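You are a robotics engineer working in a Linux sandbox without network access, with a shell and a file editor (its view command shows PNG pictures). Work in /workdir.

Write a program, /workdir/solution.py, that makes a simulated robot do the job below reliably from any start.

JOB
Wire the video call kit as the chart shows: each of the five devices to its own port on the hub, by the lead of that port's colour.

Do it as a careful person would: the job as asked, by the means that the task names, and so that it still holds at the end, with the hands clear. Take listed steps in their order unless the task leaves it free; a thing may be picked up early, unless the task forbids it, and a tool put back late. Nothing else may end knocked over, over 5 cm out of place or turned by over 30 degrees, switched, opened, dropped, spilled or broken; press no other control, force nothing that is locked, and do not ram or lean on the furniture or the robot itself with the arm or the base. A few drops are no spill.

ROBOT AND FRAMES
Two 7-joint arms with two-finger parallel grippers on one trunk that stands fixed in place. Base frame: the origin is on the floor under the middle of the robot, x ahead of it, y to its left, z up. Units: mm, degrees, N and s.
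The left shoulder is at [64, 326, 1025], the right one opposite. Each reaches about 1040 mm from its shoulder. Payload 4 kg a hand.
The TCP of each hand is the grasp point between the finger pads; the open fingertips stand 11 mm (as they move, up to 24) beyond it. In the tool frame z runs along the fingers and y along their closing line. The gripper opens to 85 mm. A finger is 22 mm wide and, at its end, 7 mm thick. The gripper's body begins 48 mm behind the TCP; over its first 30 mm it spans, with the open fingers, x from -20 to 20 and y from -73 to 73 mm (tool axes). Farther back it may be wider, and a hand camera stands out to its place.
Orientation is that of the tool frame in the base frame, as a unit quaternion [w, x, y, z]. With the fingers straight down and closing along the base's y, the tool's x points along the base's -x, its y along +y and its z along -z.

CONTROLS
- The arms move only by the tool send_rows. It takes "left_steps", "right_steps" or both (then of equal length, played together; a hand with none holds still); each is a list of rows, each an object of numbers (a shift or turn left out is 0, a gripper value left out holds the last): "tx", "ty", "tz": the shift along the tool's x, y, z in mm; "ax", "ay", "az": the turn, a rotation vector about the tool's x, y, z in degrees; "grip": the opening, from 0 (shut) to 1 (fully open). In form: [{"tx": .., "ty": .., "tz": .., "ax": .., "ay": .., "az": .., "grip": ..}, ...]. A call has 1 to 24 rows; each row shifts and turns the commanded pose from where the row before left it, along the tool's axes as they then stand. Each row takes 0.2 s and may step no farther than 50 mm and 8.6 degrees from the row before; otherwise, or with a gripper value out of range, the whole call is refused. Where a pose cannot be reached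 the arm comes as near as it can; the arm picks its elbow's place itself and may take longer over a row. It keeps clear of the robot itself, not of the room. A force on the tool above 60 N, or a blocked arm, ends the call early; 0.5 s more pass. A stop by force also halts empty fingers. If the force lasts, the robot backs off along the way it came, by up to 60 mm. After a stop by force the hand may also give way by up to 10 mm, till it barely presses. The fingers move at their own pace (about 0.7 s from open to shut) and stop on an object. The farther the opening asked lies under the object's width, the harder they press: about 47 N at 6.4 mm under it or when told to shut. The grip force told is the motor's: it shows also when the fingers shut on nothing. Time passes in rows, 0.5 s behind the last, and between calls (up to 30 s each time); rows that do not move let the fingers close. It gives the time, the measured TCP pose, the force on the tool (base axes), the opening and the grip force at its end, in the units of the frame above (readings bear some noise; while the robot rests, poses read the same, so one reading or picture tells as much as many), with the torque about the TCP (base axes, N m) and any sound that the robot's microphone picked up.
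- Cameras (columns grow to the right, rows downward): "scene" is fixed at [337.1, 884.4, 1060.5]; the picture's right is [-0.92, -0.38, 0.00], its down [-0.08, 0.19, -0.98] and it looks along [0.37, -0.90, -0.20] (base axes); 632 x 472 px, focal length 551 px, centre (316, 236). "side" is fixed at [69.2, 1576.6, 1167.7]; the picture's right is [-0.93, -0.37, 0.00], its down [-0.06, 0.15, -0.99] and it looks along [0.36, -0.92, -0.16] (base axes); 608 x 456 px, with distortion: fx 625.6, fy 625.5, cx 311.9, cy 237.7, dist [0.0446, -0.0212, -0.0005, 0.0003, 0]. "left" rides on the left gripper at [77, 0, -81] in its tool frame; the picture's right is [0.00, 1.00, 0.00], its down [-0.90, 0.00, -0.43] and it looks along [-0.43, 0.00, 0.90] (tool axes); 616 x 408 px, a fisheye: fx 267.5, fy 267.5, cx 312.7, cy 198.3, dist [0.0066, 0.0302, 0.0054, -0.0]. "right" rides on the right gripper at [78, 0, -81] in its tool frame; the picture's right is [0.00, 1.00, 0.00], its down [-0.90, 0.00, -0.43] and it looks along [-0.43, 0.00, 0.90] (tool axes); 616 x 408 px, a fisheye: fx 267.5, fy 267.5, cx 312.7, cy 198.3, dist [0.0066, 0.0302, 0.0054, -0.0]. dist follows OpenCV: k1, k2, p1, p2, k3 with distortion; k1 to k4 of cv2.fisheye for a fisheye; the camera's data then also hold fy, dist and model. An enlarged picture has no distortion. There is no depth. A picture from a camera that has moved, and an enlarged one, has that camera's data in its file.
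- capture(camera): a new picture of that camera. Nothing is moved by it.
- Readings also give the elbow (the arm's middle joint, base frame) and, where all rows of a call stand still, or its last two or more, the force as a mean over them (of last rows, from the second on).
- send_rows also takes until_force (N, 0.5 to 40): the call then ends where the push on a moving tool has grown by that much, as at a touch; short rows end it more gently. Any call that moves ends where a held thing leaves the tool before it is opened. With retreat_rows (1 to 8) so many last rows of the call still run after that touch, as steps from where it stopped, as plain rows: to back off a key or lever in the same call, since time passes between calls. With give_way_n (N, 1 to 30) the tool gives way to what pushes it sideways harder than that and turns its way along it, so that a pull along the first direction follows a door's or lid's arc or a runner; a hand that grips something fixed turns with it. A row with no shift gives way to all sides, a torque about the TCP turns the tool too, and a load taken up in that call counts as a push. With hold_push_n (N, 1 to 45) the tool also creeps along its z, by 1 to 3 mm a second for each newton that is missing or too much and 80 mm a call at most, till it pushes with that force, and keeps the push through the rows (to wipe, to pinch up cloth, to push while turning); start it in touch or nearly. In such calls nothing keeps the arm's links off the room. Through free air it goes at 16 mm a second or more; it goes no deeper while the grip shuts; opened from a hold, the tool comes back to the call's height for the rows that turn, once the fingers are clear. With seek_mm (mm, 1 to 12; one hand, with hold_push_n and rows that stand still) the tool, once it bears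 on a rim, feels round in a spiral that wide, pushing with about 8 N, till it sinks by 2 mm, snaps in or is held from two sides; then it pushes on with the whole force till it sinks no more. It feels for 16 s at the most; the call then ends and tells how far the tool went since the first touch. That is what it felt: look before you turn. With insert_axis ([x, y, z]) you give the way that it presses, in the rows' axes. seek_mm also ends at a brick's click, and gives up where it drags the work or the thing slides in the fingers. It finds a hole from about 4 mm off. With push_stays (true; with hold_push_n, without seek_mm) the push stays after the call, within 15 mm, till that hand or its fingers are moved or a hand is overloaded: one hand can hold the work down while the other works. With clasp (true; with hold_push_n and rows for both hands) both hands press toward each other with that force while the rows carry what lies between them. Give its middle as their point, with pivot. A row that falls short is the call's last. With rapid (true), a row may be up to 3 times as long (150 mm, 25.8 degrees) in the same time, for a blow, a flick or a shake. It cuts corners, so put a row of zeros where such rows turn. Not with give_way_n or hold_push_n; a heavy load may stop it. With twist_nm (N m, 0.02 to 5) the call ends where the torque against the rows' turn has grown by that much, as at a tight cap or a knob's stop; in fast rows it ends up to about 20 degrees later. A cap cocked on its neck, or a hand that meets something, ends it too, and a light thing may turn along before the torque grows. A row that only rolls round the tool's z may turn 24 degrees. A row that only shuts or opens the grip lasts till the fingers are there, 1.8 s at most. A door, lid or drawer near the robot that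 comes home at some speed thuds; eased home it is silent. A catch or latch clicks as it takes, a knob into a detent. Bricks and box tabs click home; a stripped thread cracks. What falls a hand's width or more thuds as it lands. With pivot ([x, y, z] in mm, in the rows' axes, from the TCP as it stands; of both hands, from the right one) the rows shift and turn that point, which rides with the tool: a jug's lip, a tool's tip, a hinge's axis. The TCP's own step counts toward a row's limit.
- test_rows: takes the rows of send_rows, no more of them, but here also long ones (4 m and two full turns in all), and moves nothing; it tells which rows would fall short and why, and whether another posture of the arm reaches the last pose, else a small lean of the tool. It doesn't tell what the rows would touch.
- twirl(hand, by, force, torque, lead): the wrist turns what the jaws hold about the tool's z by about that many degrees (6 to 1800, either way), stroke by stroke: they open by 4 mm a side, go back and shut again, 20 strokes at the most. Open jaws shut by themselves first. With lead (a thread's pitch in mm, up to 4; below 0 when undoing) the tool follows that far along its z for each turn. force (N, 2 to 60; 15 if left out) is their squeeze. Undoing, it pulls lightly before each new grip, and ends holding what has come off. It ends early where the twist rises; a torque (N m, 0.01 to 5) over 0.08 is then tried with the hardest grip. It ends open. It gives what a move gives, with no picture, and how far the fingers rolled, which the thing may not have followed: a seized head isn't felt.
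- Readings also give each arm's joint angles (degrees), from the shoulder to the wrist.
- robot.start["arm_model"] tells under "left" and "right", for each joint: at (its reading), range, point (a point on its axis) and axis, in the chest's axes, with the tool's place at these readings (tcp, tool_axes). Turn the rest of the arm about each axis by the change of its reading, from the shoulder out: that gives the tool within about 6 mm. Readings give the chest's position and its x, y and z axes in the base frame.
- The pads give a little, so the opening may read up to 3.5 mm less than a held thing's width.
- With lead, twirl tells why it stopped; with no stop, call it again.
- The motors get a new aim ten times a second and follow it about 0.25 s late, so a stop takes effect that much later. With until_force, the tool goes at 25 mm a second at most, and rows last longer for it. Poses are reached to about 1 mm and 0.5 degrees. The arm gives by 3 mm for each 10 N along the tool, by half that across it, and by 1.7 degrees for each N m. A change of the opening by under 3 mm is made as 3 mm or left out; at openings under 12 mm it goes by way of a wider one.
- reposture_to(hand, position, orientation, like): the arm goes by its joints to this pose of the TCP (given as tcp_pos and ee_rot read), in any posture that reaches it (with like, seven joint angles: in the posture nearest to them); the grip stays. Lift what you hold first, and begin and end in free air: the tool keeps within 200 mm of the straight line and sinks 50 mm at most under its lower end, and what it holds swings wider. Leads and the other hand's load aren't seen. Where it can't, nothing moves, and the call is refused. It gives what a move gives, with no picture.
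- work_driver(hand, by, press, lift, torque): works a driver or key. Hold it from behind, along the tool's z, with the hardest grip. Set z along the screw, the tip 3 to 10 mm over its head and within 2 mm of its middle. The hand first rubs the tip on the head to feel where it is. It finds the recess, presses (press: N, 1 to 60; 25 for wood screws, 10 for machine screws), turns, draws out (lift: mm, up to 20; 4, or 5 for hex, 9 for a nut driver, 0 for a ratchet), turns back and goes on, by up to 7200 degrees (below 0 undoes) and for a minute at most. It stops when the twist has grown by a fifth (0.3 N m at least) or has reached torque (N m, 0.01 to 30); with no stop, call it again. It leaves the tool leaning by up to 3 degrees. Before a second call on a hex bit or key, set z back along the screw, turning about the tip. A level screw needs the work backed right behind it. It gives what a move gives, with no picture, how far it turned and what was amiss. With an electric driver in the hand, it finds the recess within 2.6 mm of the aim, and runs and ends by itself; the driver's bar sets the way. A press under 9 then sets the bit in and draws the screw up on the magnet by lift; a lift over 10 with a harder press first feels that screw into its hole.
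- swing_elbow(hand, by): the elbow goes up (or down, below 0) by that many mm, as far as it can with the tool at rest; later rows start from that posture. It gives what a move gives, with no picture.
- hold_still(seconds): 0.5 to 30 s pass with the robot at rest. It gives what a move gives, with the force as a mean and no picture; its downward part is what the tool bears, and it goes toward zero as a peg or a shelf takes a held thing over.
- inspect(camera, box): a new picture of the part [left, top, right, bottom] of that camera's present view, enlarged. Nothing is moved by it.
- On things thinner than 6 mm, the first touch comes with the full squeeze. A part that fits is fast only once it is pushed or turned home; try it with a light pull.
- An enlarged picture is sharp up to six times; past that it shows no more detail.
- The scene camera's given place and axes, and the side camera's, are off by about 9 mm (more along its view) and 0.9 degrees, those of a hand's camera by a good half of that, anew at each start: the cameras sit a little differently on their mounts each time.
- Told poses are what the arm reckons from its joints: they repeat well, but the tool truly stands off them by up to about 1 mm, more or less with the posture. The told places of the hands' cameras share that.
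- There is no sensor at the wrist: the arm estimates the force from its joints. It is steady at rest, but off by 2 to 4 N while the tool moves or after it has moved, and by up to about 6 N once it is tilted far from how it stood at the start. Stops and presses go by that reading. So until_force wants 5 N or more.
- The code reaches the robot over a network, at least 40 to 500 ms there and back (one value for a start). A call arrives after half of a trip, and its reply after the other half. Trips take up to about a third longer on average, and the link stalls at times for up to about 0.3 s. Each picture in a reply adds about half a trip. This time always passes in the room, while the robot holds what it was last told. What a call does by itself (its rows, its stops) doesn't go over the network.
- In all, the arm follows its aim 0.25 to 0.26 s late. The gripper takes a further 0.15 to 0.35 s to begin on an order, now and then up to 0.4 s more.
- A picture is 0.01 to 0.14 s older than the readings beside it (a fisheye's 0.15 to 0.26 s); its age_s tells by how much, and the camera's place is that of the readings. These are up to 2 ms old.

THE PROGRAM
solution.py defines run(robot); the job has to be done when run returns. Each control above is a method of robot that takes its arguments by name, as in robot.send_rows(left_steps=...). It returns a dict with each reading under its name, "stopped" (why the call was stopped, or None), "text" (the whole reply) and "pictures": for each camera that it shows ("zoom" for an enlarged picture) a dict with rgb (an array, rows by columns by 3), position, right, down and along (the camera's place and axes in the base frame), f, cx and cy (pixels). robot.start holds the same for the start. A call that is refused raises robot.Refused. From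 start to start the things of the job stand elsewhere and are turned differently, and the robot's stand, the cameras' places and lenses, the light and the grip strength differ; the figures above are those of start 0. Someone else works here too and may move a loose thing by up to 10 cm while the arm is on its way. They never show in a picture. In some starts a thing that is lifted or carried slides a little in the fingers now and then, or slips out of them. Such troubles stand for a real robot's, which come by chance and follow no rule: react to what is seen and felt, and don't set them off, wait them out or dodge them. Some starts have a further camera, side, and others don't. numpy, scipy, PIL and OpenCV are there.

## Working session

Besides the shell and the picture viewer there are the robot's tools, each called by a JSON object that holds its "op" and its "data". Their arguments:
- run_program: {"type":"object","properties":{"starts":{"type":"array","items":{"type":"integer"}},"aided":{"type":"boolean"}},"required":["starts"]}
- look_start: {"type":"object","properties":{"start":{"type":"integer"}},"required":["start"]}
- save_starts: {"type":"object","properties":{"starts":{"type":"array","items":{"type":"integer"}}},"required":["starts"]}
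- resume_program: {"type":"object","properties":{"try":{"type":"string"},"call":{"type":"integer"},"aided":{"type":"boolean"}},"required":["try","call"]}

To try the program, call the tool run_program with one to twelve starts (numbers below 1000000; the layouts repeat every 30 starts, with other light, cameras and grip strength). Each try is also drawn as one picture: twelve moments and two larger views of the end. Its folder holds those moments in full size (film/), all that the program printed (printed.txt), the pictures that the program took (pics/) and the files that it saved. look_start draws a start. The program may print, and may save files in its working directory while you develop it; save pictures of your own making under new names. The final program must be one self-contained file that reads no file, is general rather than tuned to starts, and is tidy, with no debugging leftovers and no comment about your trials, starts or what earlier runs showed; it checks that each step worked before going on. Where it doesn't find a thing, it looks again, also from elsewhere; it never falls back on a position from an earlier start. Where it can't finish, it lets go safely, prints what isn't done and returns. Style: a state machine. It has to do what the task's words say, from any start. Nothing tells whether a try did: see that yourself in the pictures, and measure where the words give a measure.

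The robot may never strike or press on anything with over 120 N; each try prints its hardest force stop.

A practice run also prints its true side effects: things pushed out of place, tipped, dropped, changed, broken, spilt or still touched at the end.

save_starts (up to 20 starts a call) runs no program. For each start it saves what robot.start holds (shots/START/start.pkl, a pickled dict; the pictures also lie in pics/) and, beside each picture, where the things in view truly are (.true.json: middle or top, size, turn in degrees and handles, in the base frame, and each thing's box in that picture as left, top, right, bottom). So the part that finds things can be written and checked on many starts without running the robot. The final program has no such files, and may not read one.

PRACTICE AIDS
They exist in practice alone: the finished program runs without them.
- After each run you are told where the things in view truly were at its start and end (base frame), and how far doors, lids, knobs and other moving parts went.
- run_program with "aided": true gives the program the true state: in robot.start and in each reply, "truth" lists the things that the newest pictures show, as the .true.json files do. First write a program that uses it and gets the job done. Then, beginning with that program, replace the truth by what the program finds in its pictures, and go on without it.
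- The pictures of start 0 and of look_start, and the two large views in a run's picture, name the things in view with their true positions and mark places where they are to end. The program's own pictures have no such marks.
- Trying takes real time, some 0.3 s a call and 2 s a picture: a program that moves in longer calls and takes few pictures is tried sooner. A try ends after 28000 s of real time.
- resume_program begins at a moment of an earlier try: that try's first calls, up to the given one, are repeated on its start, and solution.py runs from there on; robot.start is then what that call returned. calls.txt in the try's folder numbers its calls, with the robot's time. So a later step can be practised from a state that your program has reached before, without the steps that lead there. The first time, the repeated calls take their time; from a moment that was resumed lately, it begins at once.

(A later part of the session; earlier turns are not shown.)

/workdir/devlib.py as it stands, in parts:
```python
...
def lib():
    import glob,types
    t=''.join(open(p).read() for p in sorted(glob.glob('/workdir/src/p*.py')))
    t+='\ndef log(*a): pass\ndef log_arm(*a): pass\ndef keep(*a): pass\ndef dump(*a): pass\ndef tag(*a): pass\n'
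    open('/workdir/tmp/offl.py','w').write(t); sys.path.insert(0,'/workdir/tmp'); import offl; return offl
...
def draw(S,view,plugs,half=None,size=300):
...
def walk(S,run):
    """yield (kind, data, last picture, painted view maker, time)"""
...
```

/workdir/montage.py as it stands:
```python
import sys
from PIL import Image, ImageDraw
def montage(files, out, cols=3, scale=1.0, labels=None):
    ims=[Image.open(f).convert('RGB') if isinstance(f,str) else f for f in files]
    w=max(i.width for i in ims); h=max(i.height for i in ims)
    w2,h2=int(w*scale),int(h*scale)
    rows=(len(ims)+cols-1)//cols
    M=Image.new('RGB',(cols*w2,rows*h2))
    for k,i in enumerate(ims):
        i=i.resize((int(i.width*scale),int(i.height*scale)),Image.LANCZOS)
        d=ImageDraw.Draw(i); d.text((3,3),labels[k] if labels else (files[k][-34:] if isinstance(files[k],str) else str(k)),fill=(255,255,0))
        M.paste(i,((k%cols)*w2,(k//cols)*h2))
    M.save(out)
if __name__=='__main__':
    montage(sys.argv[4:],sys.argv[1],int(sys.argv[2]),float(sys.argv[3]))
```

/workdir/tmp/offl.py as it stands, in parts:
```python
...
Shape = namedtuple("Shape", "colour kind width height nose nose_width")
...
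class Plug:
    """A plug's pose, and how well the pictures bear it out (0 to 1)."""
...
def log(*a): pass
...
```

View /workdir/tmp/m.png

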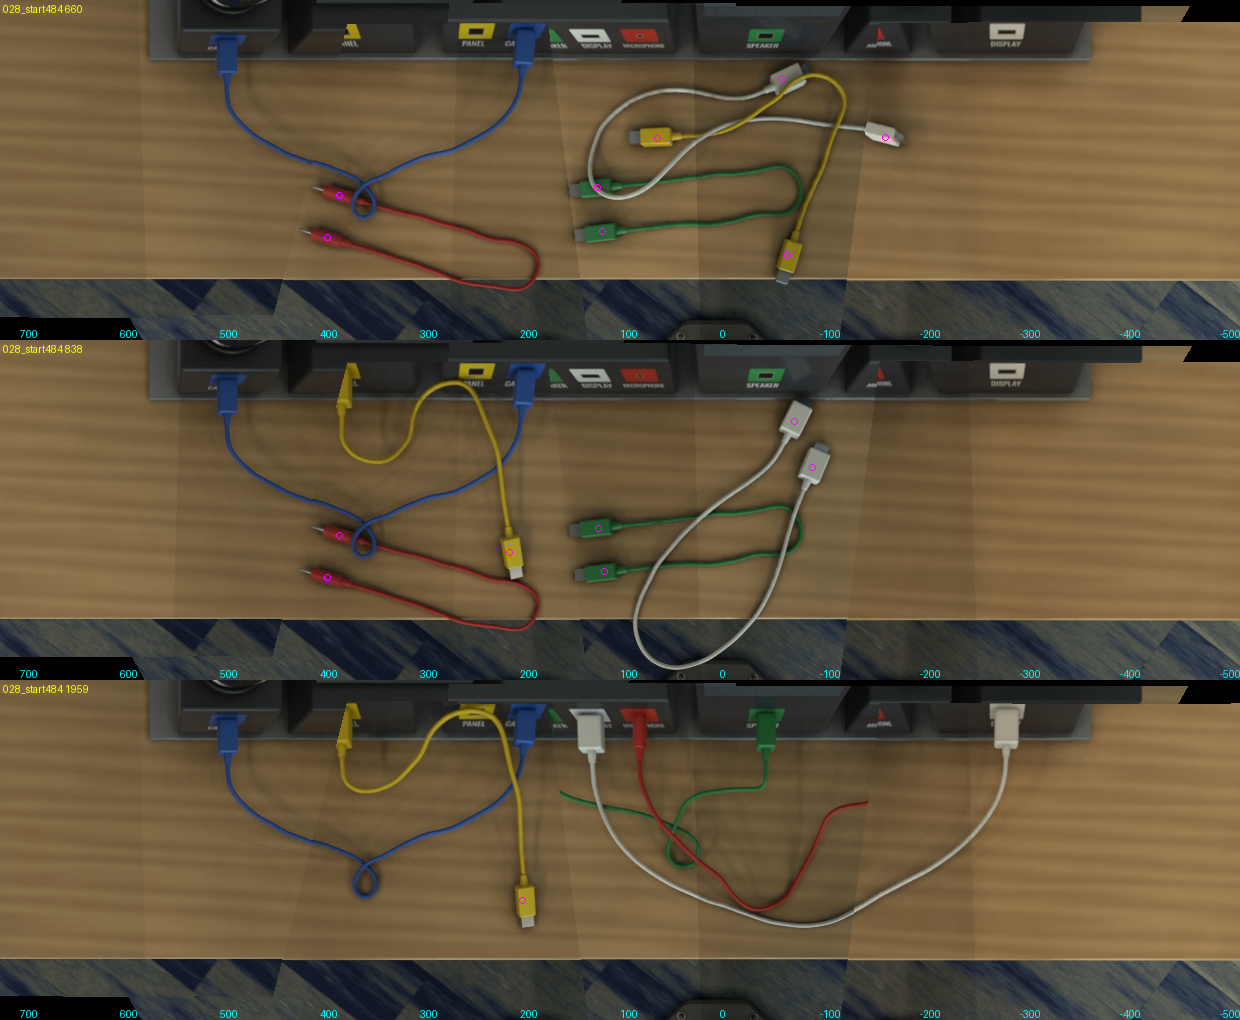

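```bash
cd /workdir && grep -H SHORT runs/02[3-8]*/log.txt | sed -e 's/runs.//; s/.log.txt//; s/hand out of reach, approached as far as the arm can//; s/(1 is at the shoulder)//' | cut -c1-170; grep -H " held " runs/02[3-8]*/log.txt | awk '{for(i=1;i<=NF;i++) if($i=="score" && $(i+1)<0.62) print $1,$2,$4,$(i+1),$NF}' | sed -e 's/runs.//; s/.log.txt//' | tr '\n' ';'; cat > st6.py <<'EOF'
from devlib import *
S=lib()
ims=[];lab=[]
for run,ts in (('028_start484',(865,)),('019_start379',(140,))):
  for k,d,last,view,t in walk(S,run):
    if k=='held' and any(abs(t-T)<15 for T in ts):
        v=view(); p=S.Plug(S.Shape(*d['shape']),d['position'],d['axes'])
        ims.append(draw(S,v,[p]).rotate(180)); lab.append('%s %d'%(run,t))
        ims.append(Image.fromarray((v.maps[p.colour]*255).astype(np.uint8)).convert('RGB').rotate(180)); lab.append('map')
montage(ims,'/workdir/tmp/m.png',4,0.6,lab)
EOF
./py st6.py
```

```text
023_start387: 1324 SHORT ['left : row 4 (row 4: joint 3, 4 at its end ; short by 28.0 mm and 0.0 degrees)']
023_start389:  319 SHORT ['left : row 1 (row 1: joint 4 at its end ; short by 21.0 mm and 0.0 degrees)']
023_start389: 1429 SHORT ['right : row 3 (row 3: joint 3, 5 at its end ; short by 8.0 mm and 1.0 degrees)']
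023_start389: 1435 SHORT ['right : row 5 (row 5: joint 3, 5 at its end ; short by 12.0 mm and 6.0 degrees)']
023_start392: 2037 SHORT ['right : row 5 (row 5: joint 4 at its end ; short by 12.0 mm and 0.0 degrees)']
023_start392: 2037 SHORT ['right : row 1 (row 1: joint 4 at its end ; short by 29.0 mm and 0.0 degrees)']
023_start394: 1372 SHORT ['left : row 1 (row 1: joint 4 at its end ; short by 28.0 mm and 0.0 degrees)']
023_start394: 1716 SHORT ['left : row 5 (row 5: joint 4 at its end ; short by 11.0 mm and 0.0 degrees)']
023_start394: 1717 SHORT ['left : row 1 (row 1: joint 4 at its end ; short by 29.0 mm and 0.0 degrees)']
023_start394: 1754 SHORT ['left : row 7 (row 7: joint 6 at its end ; short by 15.0 mm and 0.0 degrees)']
023_start394: 2338 SHORT ['left : row 3 (row 3: joint 6 at its end ; short by 28.0 mm and 0.0 degrees)']
023_start397:  821 SHORT ['left : row 3 (row 3: joint 4 at its end ; short by 29.0 mm and 0.0 degrees)']
023_start397: 1581 SHORT ['right : row 1 (row 1: joint 3, 5 at its end ; short by 5.0 mm and 3.0 degrees)']
023_start397: 1584 SHORT ['right : row 2 (row 2: joint 3, 5 at its end ; short by 7.0 mm and 4.0 degrees)']
023_start397: 1587 SHORT ['right : row 3 (row 3: joint 3, 5 at its end ; short by 7.0 mm and 3.0 degrees)']
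023_start402: 1463 SHORT ['left : row 2 (row 2: joint 6 at its end ; short by 6.0 mm and 0.0 degrees)']
023_start402: 1567 SHORT ['left : row 1 (row 1: joint 3, 5 at its end ; short by 4.0 mm and 5.0 degrees)']
023_start402: 1571 SHORT ['left : row 3 (row 3: joint 3, 5 at its end ; short by 9.0 mm and 3.0 degrees)']
023_start402: 1589 SHORT ['left : row 1 (row 1: joint 3, 5 at its end ; short by 3.0 mm and 4.0 degrees)']
023_start402: 1600 SHORT ['left : row 1 (row 1: joint 3, 5 at its end ; short by 9.0 mm and 7.0 degrees)']
023_start402: 1603 SHORT ['left : row 2 (row 2: joint 3, 5 at its end ; short by 9.0 mm and 3.0 degrees)']
023_start402: 2463 SHORT ['right : row 3 (row 3: joint 6 at its end ; short by 22.0 mm and 0.0 degrees)']
023_start402: 2542 SHORT ['right : row 3 (row 3: joint 6 at its end ; short by 16.0 mm and 0.0 degrees)']
024_start0:   21 SHORT ['right : row 5 (row 5: joint 4 at its end ; short by 5.0 mm and 0.0 degrees)']
024_start0:   22 SHORT ['right : row 1 (row 1: joint 4 at its end ; short by 29.0 mm and 0.0 degrees)']
024_start0:   40 SHORT ['left : row 6 (row 6: joint 4 at its end ; short by 11.0 mm and 0.0 degrees)']
024_start0:   40 SHORT ['left : row 1 (row 1: joint 4 at its end ; short by 29.0 mm and 0.0 degrees)']
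024_start0:   75 SHORT ['left : row 4 (row 4: joint 4 at its end ; short by 11.0 mm and 0.0 degrees)']
024_start0:   76 SHORT ['left : row 1 (row 1: joint 4 at its end ; short by 29.0 mm and 0.0 degrees)']
026_start423: 1346 SHORT ['left : row 4 (row 4: joint 3, 5 at its end ; short by 4.0 mm and 6.0 degrees)']
026_start423: 1349 SHORT ['left : row 4 (row 4: joint 3, 5 at its end ; short by 1.0 mm and 3.0 degrees)']
026_start424: 2051 SHORT ['right : row 7 (row 7: joint 3, 5 at its end ; short by 15.0 mm and 3.0 degrees)']
026_start432: 1607 SHORT ['left : row 12 (row 12: joint 3, 5 at its end ; short by 7.0 mm and 3.0 degrees)']
026_start443: 1740 SHORT ['right : row 1 (row 1: joint 4 at its end ; short by 5.0 mm and 3.0 degrees)']
026_start443: 1745 SHORT ['right : row 5 (row 5: joint 4 at its end ; short by 4.0 mm and 3.0 degrees)']
027_start452: 2199 SHORT ['right : row 3 (row 3: joint 4, 6 at its end ; short by 21.0 mm and 0.0 degrees)']
027_start452: 2881 SHORT ['right : row 6 (row 6: joint 5, 6 at its end ; short by 21.0 mm and 0.0 degrees)']
028_start471: 1163 SHORT ['right : row 1 (row 1: joint 3, 5 at its end ; short by 8.0 mm and 2.0 degrees)']
028_start471: 1170 SHORT ['right : row 5 (row 5: joint 3, 5 at its end ; short by 12.0 mm and 7.0 degrees)']
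028_start482:  554 SHORT ['right : row 1 (row 1: joint 4 at its end ; short by 3.0 mm and 1.0 degrees)']
028_start484: 2007 SHORT ['left : row 5 (row 5: joint 1, 3, 7 at its end ; short by 8.0 mm and 0.0 degrees)']
023_start392: 1324 white 0.00 12.2;023_start392: 1513 white 0.00 12.2;023_start392: 1551 white 0.00 12.2;023_start392: 1627 white 0.00 12.2;023_start392: 1887 white 0.00 12.2;023_start398: 767 white 0.61 21.6;023_start402: 523 white 0.55 22.0;023_start402: 884 white 0.35 22.3;023_start402: 2754 white 0.37 21.7;023_start402: 2791 white 0.58 21.7;023_start402: 2960 white 0.52 20.8;026_start420: 1235 red 0.52 12.0;026_start421: 628 green 0.07 16.0;026_start421: 924 blue 0.00 11.2;026_start421: 1508 red 0.45 12.0;026_start421: 1609 red 0.52 12.0;026_start422: 1245 red 0.60 11.5;026_start423: 268 green 0.20 16.0;026_start432: 420 white 0.59 20.7;026_start432: 1690 blue 0.00 16.7;027_start452: 1341 white 0.00 12.0;027_start452: 1542 white 0.28 21.3;027_start452: 1631 white 0.00 12.0;027_start452: 2174 white 0.00 12.0;027_start452: 2257 white 0.00 12.0;027_start452: 2877 white 0.00 12.0;027_start452: 2940 white 0.52 12.0;027_start452: 3103 white 0.52 21.3;028_start458: 1071 red 0.50 12.0;028_start461: 1285 green 0.44 15.9;028_start461: 1375 green 0.54 15.9;028_start481: 391 white 0.59 20.8;028_start481: 619 green 0.23 16.4;028_start484: 865 yellow 0.43 16.1;028_start484: 920 yellow 0.46 16.1;028_start484: 981 yellow 0.45 16.1;028_start484: 1323 yellow 0.43 16.1;028_start484: 1936 yellow 0.46 16.1;028_start484: 1971 yellow 0.41 16.1;
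```

View /workdir/tmp/m.png

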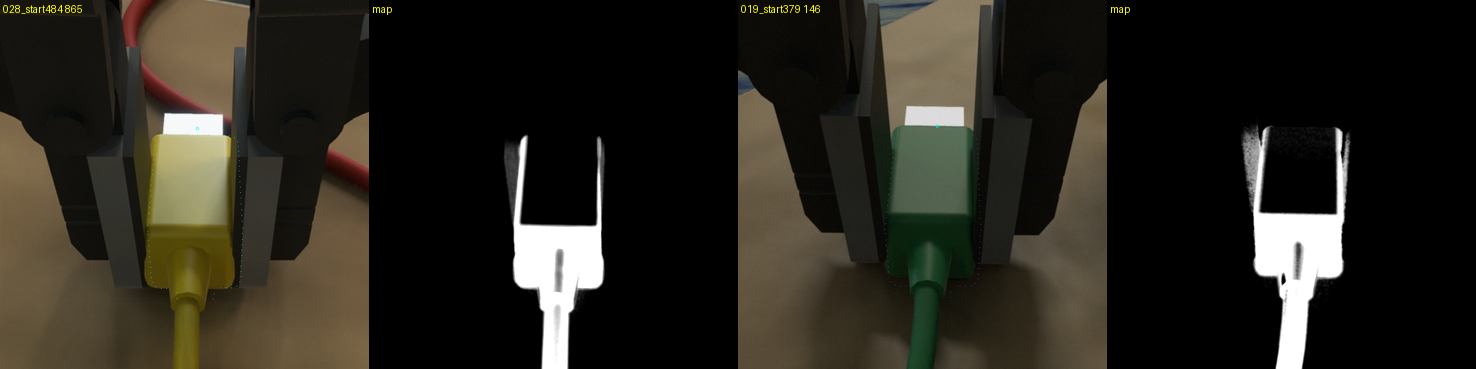

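```bash
cd /workdir && f(){ awk -v a=$2 -v b=$3 '$1>=a && $1<=b' runs/$1/log.txt | grep -E "  \. |==|SHORT" | sed -E "s/\{[^}]*\}//; s/err.* J / J /; s/stopped in.*//; s/SHORT.*/SHORT/" | cut -c1-110; echo; }; f 028_start471 1030 1172; f 026_start432 1480 1610; f 026_start424 1895 2052; cat > st7.py <<'EOF'
import glob,re,numpy as np
rows=[]
for f in glob.glob('runs/02[678]*/log.txt'):
    st=None;cur=[]
    for l in open(f):
        w=l.split()
        if len(w)>2 and w[1]=='==':
            if cur and len(cur)>3: rows.append(np.array(cur))
            st=w[2];cur=[]
        elif st=='CARRY' and ' J [' in l: cur.append([int(x) for x in re.search(r' J \[([^]]*)\]',l)[1].split()])
m=np.array([np.r_[np.abs(r[:,1]).min(),np.abs(r[:,[0,2,4,6]]).max(0),r[:,3].max()] for r in rows])
print(len(m)); 
for q in (5,25,50,75,90,97): print(q,np.percentile(m,q,axis=0).round())
EOF
./py st7.py
```

```text
 1031   . rows 3  r [ 559.7 -210.1  874.8]  J [ -29   52  -67   95 -130  -57   10]  
 1032 == GRASP
 1032   . rows 1  r [ 564.7 -202.2  835.3]  J [ -26   56  -64   95 -128  -55    8]  
 1034   . rows 4  r [ 569.1 -194.6  788.4]  J [ -23   60  -59   96 -123  -50    5]  
 1035   . rows 12  r [ 571.4 -191.3  764.9]  J [ -22   62  -58   96 -120  -48    3] 
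 1036   . rows 1  r [ 571.  -191.4  765.9]  J [ -22   62  -58   96 -121  -48    3]  
 1037   . rows 1  r [ 570.9 -191.5  765.8]  J [ -22   62  -58   96 -120  -48    3]  
 1038 == CARRY
 1061   . rows 24  r [ 554.8 -201.  1091. ]  J [ -51   27  -86  100 -142  -46   -6]  
 1084   . rows 24  r [ 544.2 -192.7 1424.2]  J [ -93   10 -135   77 -131  -57  -40]  
 1088   . rows 3  r [ 542.6 -191.3 1465.7]  J [ -92    8 -136   72 -128  -60  -44]  
 1110   . rows 24  r [ 564.1   99.9 1435.4]  J [-106  -31 -141   33 -152  -70  -45]  
 1133   . rows 24  r [ 623.2  -51.1 1194.3]  J [-107  -19 -135   89 -145  -30  -58]  
 1161   . rows 24  r [ 626.5 -261.1  934.3]  J [-170  -26 -175  101 -176  -26   -9]  
 1163   . rows 12  r [ 626.  -265.3  929. ]  J [-170  -27 -175  102 -176  -26  -10]  
 1163 SHORT
 1163 == SET_DOWN
 1170   . rows 18  r [ 608.9 -255.2  944.5]  J [-169  -24 -176  102 -175  -29   -6]  
 1170 SHORT
 1170 == LET_GO

 1481   . rows 1  l [651.8 573.6 769.4]  J [ -46   63  -52   86 -102  -50 -116]  
 1482   . rows 1  l [651.9 573.6 769.8]  J [ -46   63  -52   86 -102  -50 -116]  
 1483 == CARRY
 1508   . rows 24  l [ 612.   563.7 1090. ]  J [ -77   33  -80  104 -102  -37  -82]  
 1525   . rows 15  l [ 599.7  573.  1297.7]  J [ -94   50 -116   91 -112  -42  -21]  
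 1547   . rows 24  l [ 598.5  241.8 1297.5]  J [ -94   11 -122  103 -109  -32  -69]  
 1569   . rows 24  l [ 598.3  -61.3 1274. ]  J [ -97  -26 -133   75 -136  -41  -71]  
 1592   . rows 24  l [ 615.3   80.  1012.4]  J [-131  -24 -158  102 -142  -21  -63]  
 1607   . rows 16  l [619.5 120.9 863.6]  J [-156  -41 -176   84 -174  -44  -24]  
 1607 SHORT
 1607 == SET_DOWN

 1896   . rows 1  r [ 683.2 -285.4  799.8]  J [ -21   59  -51   83 -118  -51  -47]  
 1897 == UNPLUG
 1902   . rows 14  r [ 642.6 -285.   800.9]  J [ -23   55  -50   92 -117  -47  -52]  ['heard: pop']
 1902 == CARRY
 1927   . rows 24  r [ 605.9 -285.2 1122.4]  J [ -48   22  -76   94 -134  -50  -42]  
 1963   . rows 24  r [ 587.9 -285.8 1454.1]  J [ -84   15 -119   72 -131  -54  -34]  
 1965   . rows 1  r [ 587.7 -285.4 1467.9]  J [ -84   14 -119   70 -131  -55  -33]  
 1989   . rows 24  r [ 587.5   45.4 1467.8]  J [-110  -28 -137   32 -158  -69  -38]  
 2015   . rows 24  r [ 603.4  -69.4 1237.6]  J [ -95  -15 -123   91 -142  -32  -59]  
 2043   . rows 24  r [ 621.6 -231.4  946.9]  J [-164  -25 -172  101 -176  -28  -12]  
 2051   . rows 12  r [ 624.9 -270.1  874.8]  J [-170  -34 -174   97 -176  -31   -9]  
 2051 SHORT
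 2051 == SET_DOWN

101
5 [ 1. 26. 36. 78. 60. 96.]
25 [  5.  48.  60. 102.  78. 104.]
50 [  9.  79. 120. 145.  93. 112.]
75 [ 16. 138. 143. 154. 142. 119.]
90 [ 26. 153. 166. 166. 157. 126.]
97 [ 29. 158. 175. 176. 162. 132.]
```

```bash
cd /workdir && cat > st8.py <<'EOF'
import glob,re,sys,numpy as np
out=[]
for f in sorted(glob.glob('runs/%s*/log.txt'%sys.argv[1])):
    L=open(f).read().replace('np.float64','').splitlines(); last=None; pend=None; seat=False
    for l in L:
        w=l.split()
        if len(w)<2: continue
        if w[1]=='plan' and last!='plan':
            pend=None; seat=False
            m=re.search(r'-> (-?\d+) \[array\(\[\s*(\S+),\s*(\S+)\]\)\] grip',l)
            if m and w[2] in('wire','replug'): pend=(w[4],float(m[2]),float(m[3]),float(m[1]))
        if w[1]=='SEAT' and w[3]!='None': seat=True
        if w[1]=='plug' and pend and seat and w[2]==pend[0]:
            m=re.search(r'\[\s*(\S+)\s+(\S+)\s+(\S+?)\s*\] yaw (\S+) pitch (\S+)',l)
            way=np.sign(pend[3]-pend[2])
            out.append((pend[0],'side' in l,pend[1],float(m[1])-pend[1],(float(m[2])-pend[2])*way,float(m[4]),float(m[5]),float(m[1]))); pend=None
        last=w[1]
for c in ('blue','yellow','white','red','green'):
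    o=[r for r in out if r[0]==c]
    if not o: continue
    a=np.array([r[2:] for r in o])
    print(c,len(o),'side',sum(r[1] for r in o),'dx %.0f±%.0f'%(a[:,1].mean(),a[:,1].std()),'dy %.0f±%.0f'%(a[:,2].mean(),a[:,2].std()),'x',sorted(a[:,5].round().astype(int).tolist())[:6],'|yaw|',sorted(np.abs(a[:,3]).round().astype(int).tolist()),'pitch',sorted(a[:,4].round().astype(int).tolist())[:4])
EOF
./py st8.py '02[78]'; echo; ./py st8.py '02[36]'
```

```text
blue 13 side 1 dx -19±15 dy 40±17 x [540, 544, 545, 548, 551, 556] |yaw| [50, 72, 74, 81, 82, 85, 86, 87, 88, 90, 91, 100, 110] pitch [-5, -3, -3, -1]
yellow 16 side 2 dx -38±15 dy 10±17 x [514, 531, 534, 536, 538, 539] |yaw| [48, 55, 58, 71, 72, 80, 81, 102, 103, 110, 124, 124, 128, 129, 168, 171] pitch [-11, -2, -1, -1]
white 15 side 3 dx 12±12 dy 11±12 x [571, 573, 581, 581, 587, 589] |yaw| [58, 61, 64, 66, 68, 75, 87, 93, 95, 105, 112, 125, 125, 127, 137] pitch [-17, -6, -1, -1]
red 11 side 0 dx -27±33 dy 31±36 x [538, 541, 546, 546, 548, 556] |yaw| [19, 43, 48, 49, 50, 55, 57, 57, 58, 61, 102] pitch [-6, -5, -2, -1]
green 2 side 1 dx -19±11 dy 39±10 x [590, 592] |yaw| [49, 79] pitch [-6, 1]

blue 21 side 3 dx -28±11 dy 57±19 x [527, 527, 535, 540, 544, 546] |yaw| [35, 57, 59, 60, 64, 74, 78, 78, 80, 82, 83, 84, 85, 85, 86, 88, 90, 91, 91, 105, 112] pitch [-6, -3, -3, -3]
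yellow 23 side 4 dx -8±26 dy 28±48 x [520, 538, 540, 547, 550, 556] |yaw| [2, 26, 28, 32, 32, 41, 46, 48, 49, 54, 55, 64, 64, 74, 82, 82, 83, 94, 95, 96, 98, 101, 155] pitch [-5, -4, -3, -3]
white 17 side 0 dx -11±16 dy 53±41 x [532, 540, 543, 547, 549, 552] |yaw| [51, 54, 60, 63, 71, 73, 74, 79, 79, 81, 89, 90, 90, 93, 96, 97, 100] pitch [-23, -8, -7, -5]
red 18 side 0 dx -8±33 dy 52±59 x [527, 541, 545, 548, 555, 557] |yaw| [26, 28, 38, 40, 41, 41, 44, 48, 50, 53, 53, 56, 56, 61, 63, 63, 65, 82] pitch [-9, -5, -3, -3]
green 1 side 1 dx -22±0 dy 10±0 x [538] |yaw| [83] pitch [3]
```

```bash
cd /workdir && wc -l src/p*.py && cat src/p1_base.py
```

```text
  344 src/p1_base.py
  200 src/p2_kit.py
  301 src/p3_vision.py
  472 src/p4_plan.py
  497 src/p5_job.py
 1814 total
"""Wire a video call kit: every lead joins the two ports that bear its colour.

Lengths are in mm and angles in degrees, in the base frame. A plug's frame has its origin in the
middle of the body, x toward the nose and z up. The ports stand in a row and face the robot.
"""
from collections import Counter, namedtuple
from enum import Enum, auto
from functools import lru_cache, partial
from itertools import permutations, product

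import cv2
import numpy as np
from scipy.optimize import least_squares
from scipy.spatial.transform import Rotation

Shape = namedtuple("Shape", "colour kind width height nose nose_width")
SHAPES = {shape.colour: shape for shape in (
    Shape("red", "round", 12, 12, 14, 3.5),
    Shape("green", "flat", 16, 14, 13, 11.7),
    Shape("blue", "flat", 17, 11, 9, 12),
    Shape("yellow", "flat", 16, 14, 13, 11.7),
    Shape("white", "flat", 21, 12, 9, 14),
)}
COLOURS = list(SHAPES)
BODY, RELIEF, CORD = 30.0, 10.0, 4.0   # lengths of a plug's body and strain relief; cord diameter
FRAME = np.array([30.0, 22.0])         # the coloured frame round a port
PORT_HEIGHT = 41.8                     # of the ports over the table
KIT_HEIGHT = 135.0                     # of the tallest front among the devices
SLACK = 210.0                          # by which a cord is longer than the way between its ports
FULL_OPENING = 85.0
TIP = 24.0                             # nearly shut fingertips beyond the TCP
X, Y, Z = np.eye(3)


# ---------------------------------------------------------------- geometry

def unit(v):
    return v / (np.linalg.norm(v, axis=-1, keepdims=True) + 1e-12)


def turn(vector):
    """The rotation matrix of a rotation vector."""
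    return Rotation.from_rotvec(vector, degrees=True).as_matrix()


def turn_between(a, b):
    """The rotation vector, in a's axes, that takes a to b."""
    return Rotation.from_matrix(a.T @ b).as_rotvec(degrees=True)


def wrap(angle):
    return (angle + 180) % 360 - 180


def heading(v):
    return np.degrees(np.arctan2(v[1], v[0]))


def tool_axes(yaw=0.0, tilt=0.0, lean=0.0):
    """Fingers down, camera behind them; tilted back toward the camera, leant to the right."""
    return turn(yaw * Z) @ turn(lean * X) @ turn(-tilt * Y) @ np.diag([-1.0, 1.0, -1.0])


def grid(*axes):
    return np.stack(np.meshgrid(*axes, indexing="ij"), -1).reshape(-1, len(axes))


class View:
    """A camera's place and lens, with its picture if it has one."""

    def __init__(self, data):
        self.rgb = data.get("rgb")
        self.position = np.array(data["position"], float)
        u, _, v = np.linalg.svd(np.array([data["right"], data["down"], data["along"]], float).T)
        self.axes = u @ v
        self.focal = data["f"]
        self.centre = np.array([data["cx"], data["cy"]], float)
        self.fisheye = data["dist"] if data.get("model") == "fisheye" else None
        self.blind = []

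    def placed(self, position, axes):
        view = object.__new__(View)
        view.__dict__.update(self.__dict__, position=position, axes=axes)
        return view

    def corrected(self, error):
        """This view, shifted and turned in its own axes by a mounting error."""
        return self.placed(self.position + self.axes @ error[:3], self.axes @ turn(error[3:]))

    def project(self, points):
        c = (points - self.position) @ self.axes
        if self.fisheye is None:
            return self.centre + self.focal * c[..., :2] / np.maximum(c[..., 2:], 1e-3)
        angle = np.arctan2(np.linalg.norm(c[..., :2], axis=-1, keepdims=True), c[..., 2:])
        radius = angle * np.polyval([*self.fisheye[::-1], 1], angle ** 2)
        return self.centre + self.focal * radius * unit(c[..., :2])

    def sees(self, points, margin=0):
        pixels = self.project(points)
        return ((pixels > margin) & (pixels < np.array(self.rgb.shape[1::-1]) - margin)).all(-1)

    def silhouette(self, points):
        return cv2.convexHull(self.project(points).astype(np.float32))

    def within(self, silhouette, points, margin=0.0):
        return np.array([cv2.pointPolygonTest(silhouette, pixel, True) > -margin
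                         for pixel in self.project(points).tolist()], bool)

    def sample(self, image, points):
        """The image's values at a two-dimensional array of points."""
        pixels = np.clip(self.project(points) - 0.5, -9, 9999).astype(np.float32)
        return cv2.remap(image, pixels, None, cv2.INTER_LINEAR)


# ---------------------------------------------------------------- arms

class Arm:
    """One arm with its gripper and camera. Rows continue from the aim, so the aim is tracked."""

    def __init__(self, robot, name, readings):
        self.robot, self.name, self.readings = robot, name, readings
        self.sounds = ""
        self.side = 1 if name == "left" else -1
        self.read_model(readings["arm_model"][name])
        self.aim = self.pose
        position, axes = self.pose
        lens = View(readings["pictures"][name])
        self.mount = lens.placed(axes.T @ (lens.position - position), axes.T @ lens.axes)
        self.mount_error = np.zeros(6)

    def read_model(self, model):
        """Link lengths and joint senses, from the arm stretched out with all joints at zero."""
        chest = np.array(self.readings["chest axes"]).T
        origin = np.array(self.readings["chest position"])
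        points = np.array([*model["point"], model["tcp"]]) @ chest.T + origin
        axes = unit(np.array([*model["axis"], *model["tool_axes"]]) @ chest.T)
        for i, angle in enumerate(model["at"]):
            back = turn(-angle * axes[i])
            points[i + 1:] = (points[i + 1:] - points[i]) @ back.T + points[i]
            axes[i + 1:] = axes[i + 1:] @ back.T
        self.shoulder = np.array([*points[0, :2], points[1, 2]])
        self.upper, self.fore, self.hand = np.diff(points[1::2, 2])
        self.sense = np.ones(7)
        self.sense[::2] = np.sign(axes[:7:2, 2])
        self.zero_axes = axes[7:].T
        self.limits = np.array(model["range"]) + [4, -4]

    @property
    def pose(self):
        w, x, y, z = self.readings[self.name + "_ee_rot"]
        return (np.array(self.readings[self.name + "_tcp_pos"], float),
                Rotation.from_quat([x, y, z, w]).as_matrix())

    @property
    def joints(self):
        return np.array(self.readings[self.name + "_joint angles"])

    @property
    def flipped(self):
        return bool(self.joints[5] < 0)

    @property
    def force(self):
        return np.array(self.readings[self.name + "_ft_force"])

    @property
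    def opening(self):
        return self.readings[self.name + "_grip_width"]

    def note(self, reply):
        self.readings = reply
        self.sounds += str(reply.get("heard", ""))

    def heard(self, sound):
        """Whether this sound came since it was last asked for."""
        came, self.sounds = sound in self.sounds, self.sounds.replace(sound, "")
        return came

    def spare_reach(self, position, axes):
        wrist = position - self.hand * axes[:, 2]
        return self.upper + self.fore - np.linalg.norm(wrist - self.shoulder)

    def posture(self, position, axes, flipped, swivels=(45, 60, 30, 75)):
        """Joint angles for a pose, elbow up and out; None if it is out of reach."""
        if self.spare_reach(position, axes) < 8:
            return None
        wrist = position - self.hand * axes[:, 2] - self.shoulder
        distance, toward = np.linalg.norm(wrist), unit(wrist)
        along = (self.upper ** 2 - self.fore ** 2 + distance ** 2) / (2 * distance)
        up = unit(Z - toward[2] * toward) * np.sqrt(max(self.upper ** 2 - along ** 2, 0))
        for swivel in swivels:
            elbow = along * toward + turn(-self.side * swivel * toward) @ up
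            frame, angles = np.eye(3), []
            for link in (elbow, wrist - elbow, axes[:, 2]):
                v = frame.T @ unit(link)
                angles += [heading(v), np.degrees(np.arccos(np.clip(v[2], -1, 1)))]
                frame = frame @ turn(angles[-2] * Z) @ turn(angles[-1] * Y)
            angles.append(heading((frame.T @ axes @ self.zero_axes.T)[:, 0]))
            if flipped:
                angles[4:] = angles[4] + 180, -angles[5], angles[6] + 180
            angles = wrap(np.array(angles) * self.sense)
            if (angles > self.limits[:, 0]).all() and (angles < self.limits[:, 1]).all():
                return angles
        return None

    def can_follow(self, poses, flipped):
        """Whether the arm reaches all along these poses with its wrist this way round."""
        if any(self.spare_reach(*pose) < 12 for pose in poses):
            return False
        last = None
        for (position, axes), (goal, goal_axes) in zip(poses, poses[1:]):
            rotation = turn_between(axes, goal_axes)
            for share in np.linspace(0, 1, int(np.linalg.norm(rotation) / 25) + 2):
                angles = self.posture(position + share * (goal - position),
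                                      axes @ turn(share * rotation), flipped)
                if angles is None or (last is not None and np.abs(angles - last).max() > 180):
                    return False
                last = angles
        return True

    def arrived(self, within=4.0):
        (position, axes), (aim, aim_axes) = self.pose, self.aim
        return (np.linalg.norm(position - aim) < within
                and np.linalg.norm(turn_between(axes, aim_axes)) < within)

    def reckon(self):
        """In free air, take the pose for the aim if long moves have let them drift apart."""
        if not self.arrived(2):
            self.aim = self.pose

    def jump(self, position, axes, flipped=None):
        """Go through free air by the joints; the wrist stays as it is unless told or forced."""
        for flip in ((self.flipped, not self.flipped) if flipped is None else (flipped,)):
            like = self.posture(position, axes, flip)
            if like is None:
                continue
            x, y, z, w = Rotation.from_matrix(axes).as_quat().tolist()
            try:
                self.note(self.robot.reposture_to(
                    hand=self.name, position=position.tolist(), orientation=[w, x, y, z],
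                    like=like.tolist()))
            except self.robot.Refused as refusal:
                log("refused", self.name, position, refusal)  #DEV
                continue
            self.aim = self.pose if self.readings["stopped"] else (position, axes)
            log_arm("jump", self)  #DEV
            return not self.readings["stopped"] and self.arrived()
        return False

    def send(self, rows, aims, **options):
        """Play rows that lead through these aims. False if they were stopped or fell short.

        A touch leaves the aim on the rows' line; any other stop leaves it where the tool is.
        """
        self.note(self.robot.send_rows(**{self.name + "_steps": rows}, **options))
        stopped = "out of reach" if "out of reach" in self.readings["text"] else self.readings["stopped"]
        if not stopped:
            self.aim = aims[-1]
        elif "row's line" in stopped:
            line = [(a + share * (b - a), axes @ turn(share * turn_between(axes, next_axes)))
                    for (a, axes), (b, next_axes) in zip([self.aim, *aims], aims)
                    for share in np.linspace(0, 1, 20)]
            self.aim = min(line, key=lambda pose: np.linalg.norm(pose[0] - self.pose[0]))
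        else:
            self.aim = self.pose
        log_arm("rows %d %s" % (len(rows), options or ""), self)  #DEV
        if stopped == "out of reach": log("SHORT", [l for l in self.readings["text"].splitlines() if "out of reach" in l])  #DEV
        return not stopped

    def move(self, *poses, step=40.0, opening=None, **options):
        """Move along straight lines through the poses. False if the move was stopped."""
        rows, aims = [], []
        position, axes = self.aim
        for goal, goal_axes in poses:
            shift, rotation = goal - position, turn_between(axes, goal_axes)
            count = int(max(np.linalg.norm(shift) / step, np.linalg.norm(rotation) / 8)) + 1
            for _ in range(count):
                values = (np.r_[axes.T @ shift, rotation] / count).tolist()
                rows.append(dict(zip(("tx", "ty", "tz", "ax", "ay", "az"), values)))
                position, axes = position + shift / count, axes @ turn(rotation / count)
                aims.append((position, axes))
        if opening is not None:
            rows[0]["grip"] = float(opening / FULL_OPENING)
        return all(self.send(rows[first:first + 24], aims[first:first + 24], **options)
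                   for first in range(0, len(rows), 24))

    def settle(self, pose, step=10.0):
        """Move to a pose in free air, and take out what the readings then show to be amiss."""
        self.move(pose, step=step)
        for _ in range(2):
            shift, rotation = pose[0] - self.pose[0], turn_between(self.pose[1], pose[1])
            if np.linalg.norm(shift) > 0.7 or np.linalg.norm(rotation) > 0.7:
                self.move((self.aim[0] + 0.8 * shift, self.aim[1] @ turn(0.8 * rotation)))

    def shift(self, by, **options):
        return self.move((self.aim[0] + by, self.aim[1]), **options)

    def grip(self, opening):
        self.send([{"grip": float(opening / FULL_OPENING)}], [self.aim])
        return self.opening

    def rest(self, seconds=0.5):
        self.note(self.robot.hold_still(seconds=seconds))

    def swing_up(self, height):
        """Raise the tool by turning the whole arm about the shoulder, which needs no other joint."""
        position, axes = self.aim
        way = position - self.shoulder
        angle = np.degrees((height - position[2]) / np.linalg.norm(way))
        swings = [turn(share * angle * unit(np.cross(way, Z))) for share in np.linspace(0.25, 1, 4)]
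        self.move(*((self.shoulder + swing @ way, swing @ axes) for swing in swings))

    def ease_shoulder(self):
        """Lower the elbow a little if the upper arm has rolled nearly to its stop."""
        if abs(self.joints[2]) > self.limits[2, 1] - 3:
            self.note(self.robot.swing_elbow(hand=self.name, by=-15))
            self.aim = self.pose
            log_arm("swing", self)  #DEV

    def camera(self, position, axes):
        """The hand camera as it stands with the tool at this pose."""
        told = self.mount.placed(position + axes @ self.mount.position, axes @ self.mount.axes)
        return told.corrected(self.mount_error)

    def facing(self, target, axes, distance, pitch=0.0):
        """The TCP's place from which the camera sees the target so far ahead of its middle."""
        camera = self.camera(np.zeros(3), axes)
        return target - distance * camera.axes @ turn(-pitch * X)[:, 2] - camera.position

    def zoom(self, points):
        """An enlarged picture of the points, with the camera's place as told; None if unseen."""
        pixels = self.camera(*self.pose).project(points)
        size = self.mount.rgb.shape[1::-1]
        low, high = np.clip(pixels.min(0), 0, size), np.clip(pixels.max(0), 0, size)
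        if min(high - low) < 12:
            return None
        box = [int(v) for v in (*low, *np.ceil(high))]
        reply = self.robot.inspect(camera=self.name, box=box)
        keep(self, reply)  #DEV
        return View(reply["pictures"]["zoom"])

    def look(self, points):
        view = self.zoom(points)
        return view and view.corrected(self.mount_error)
```

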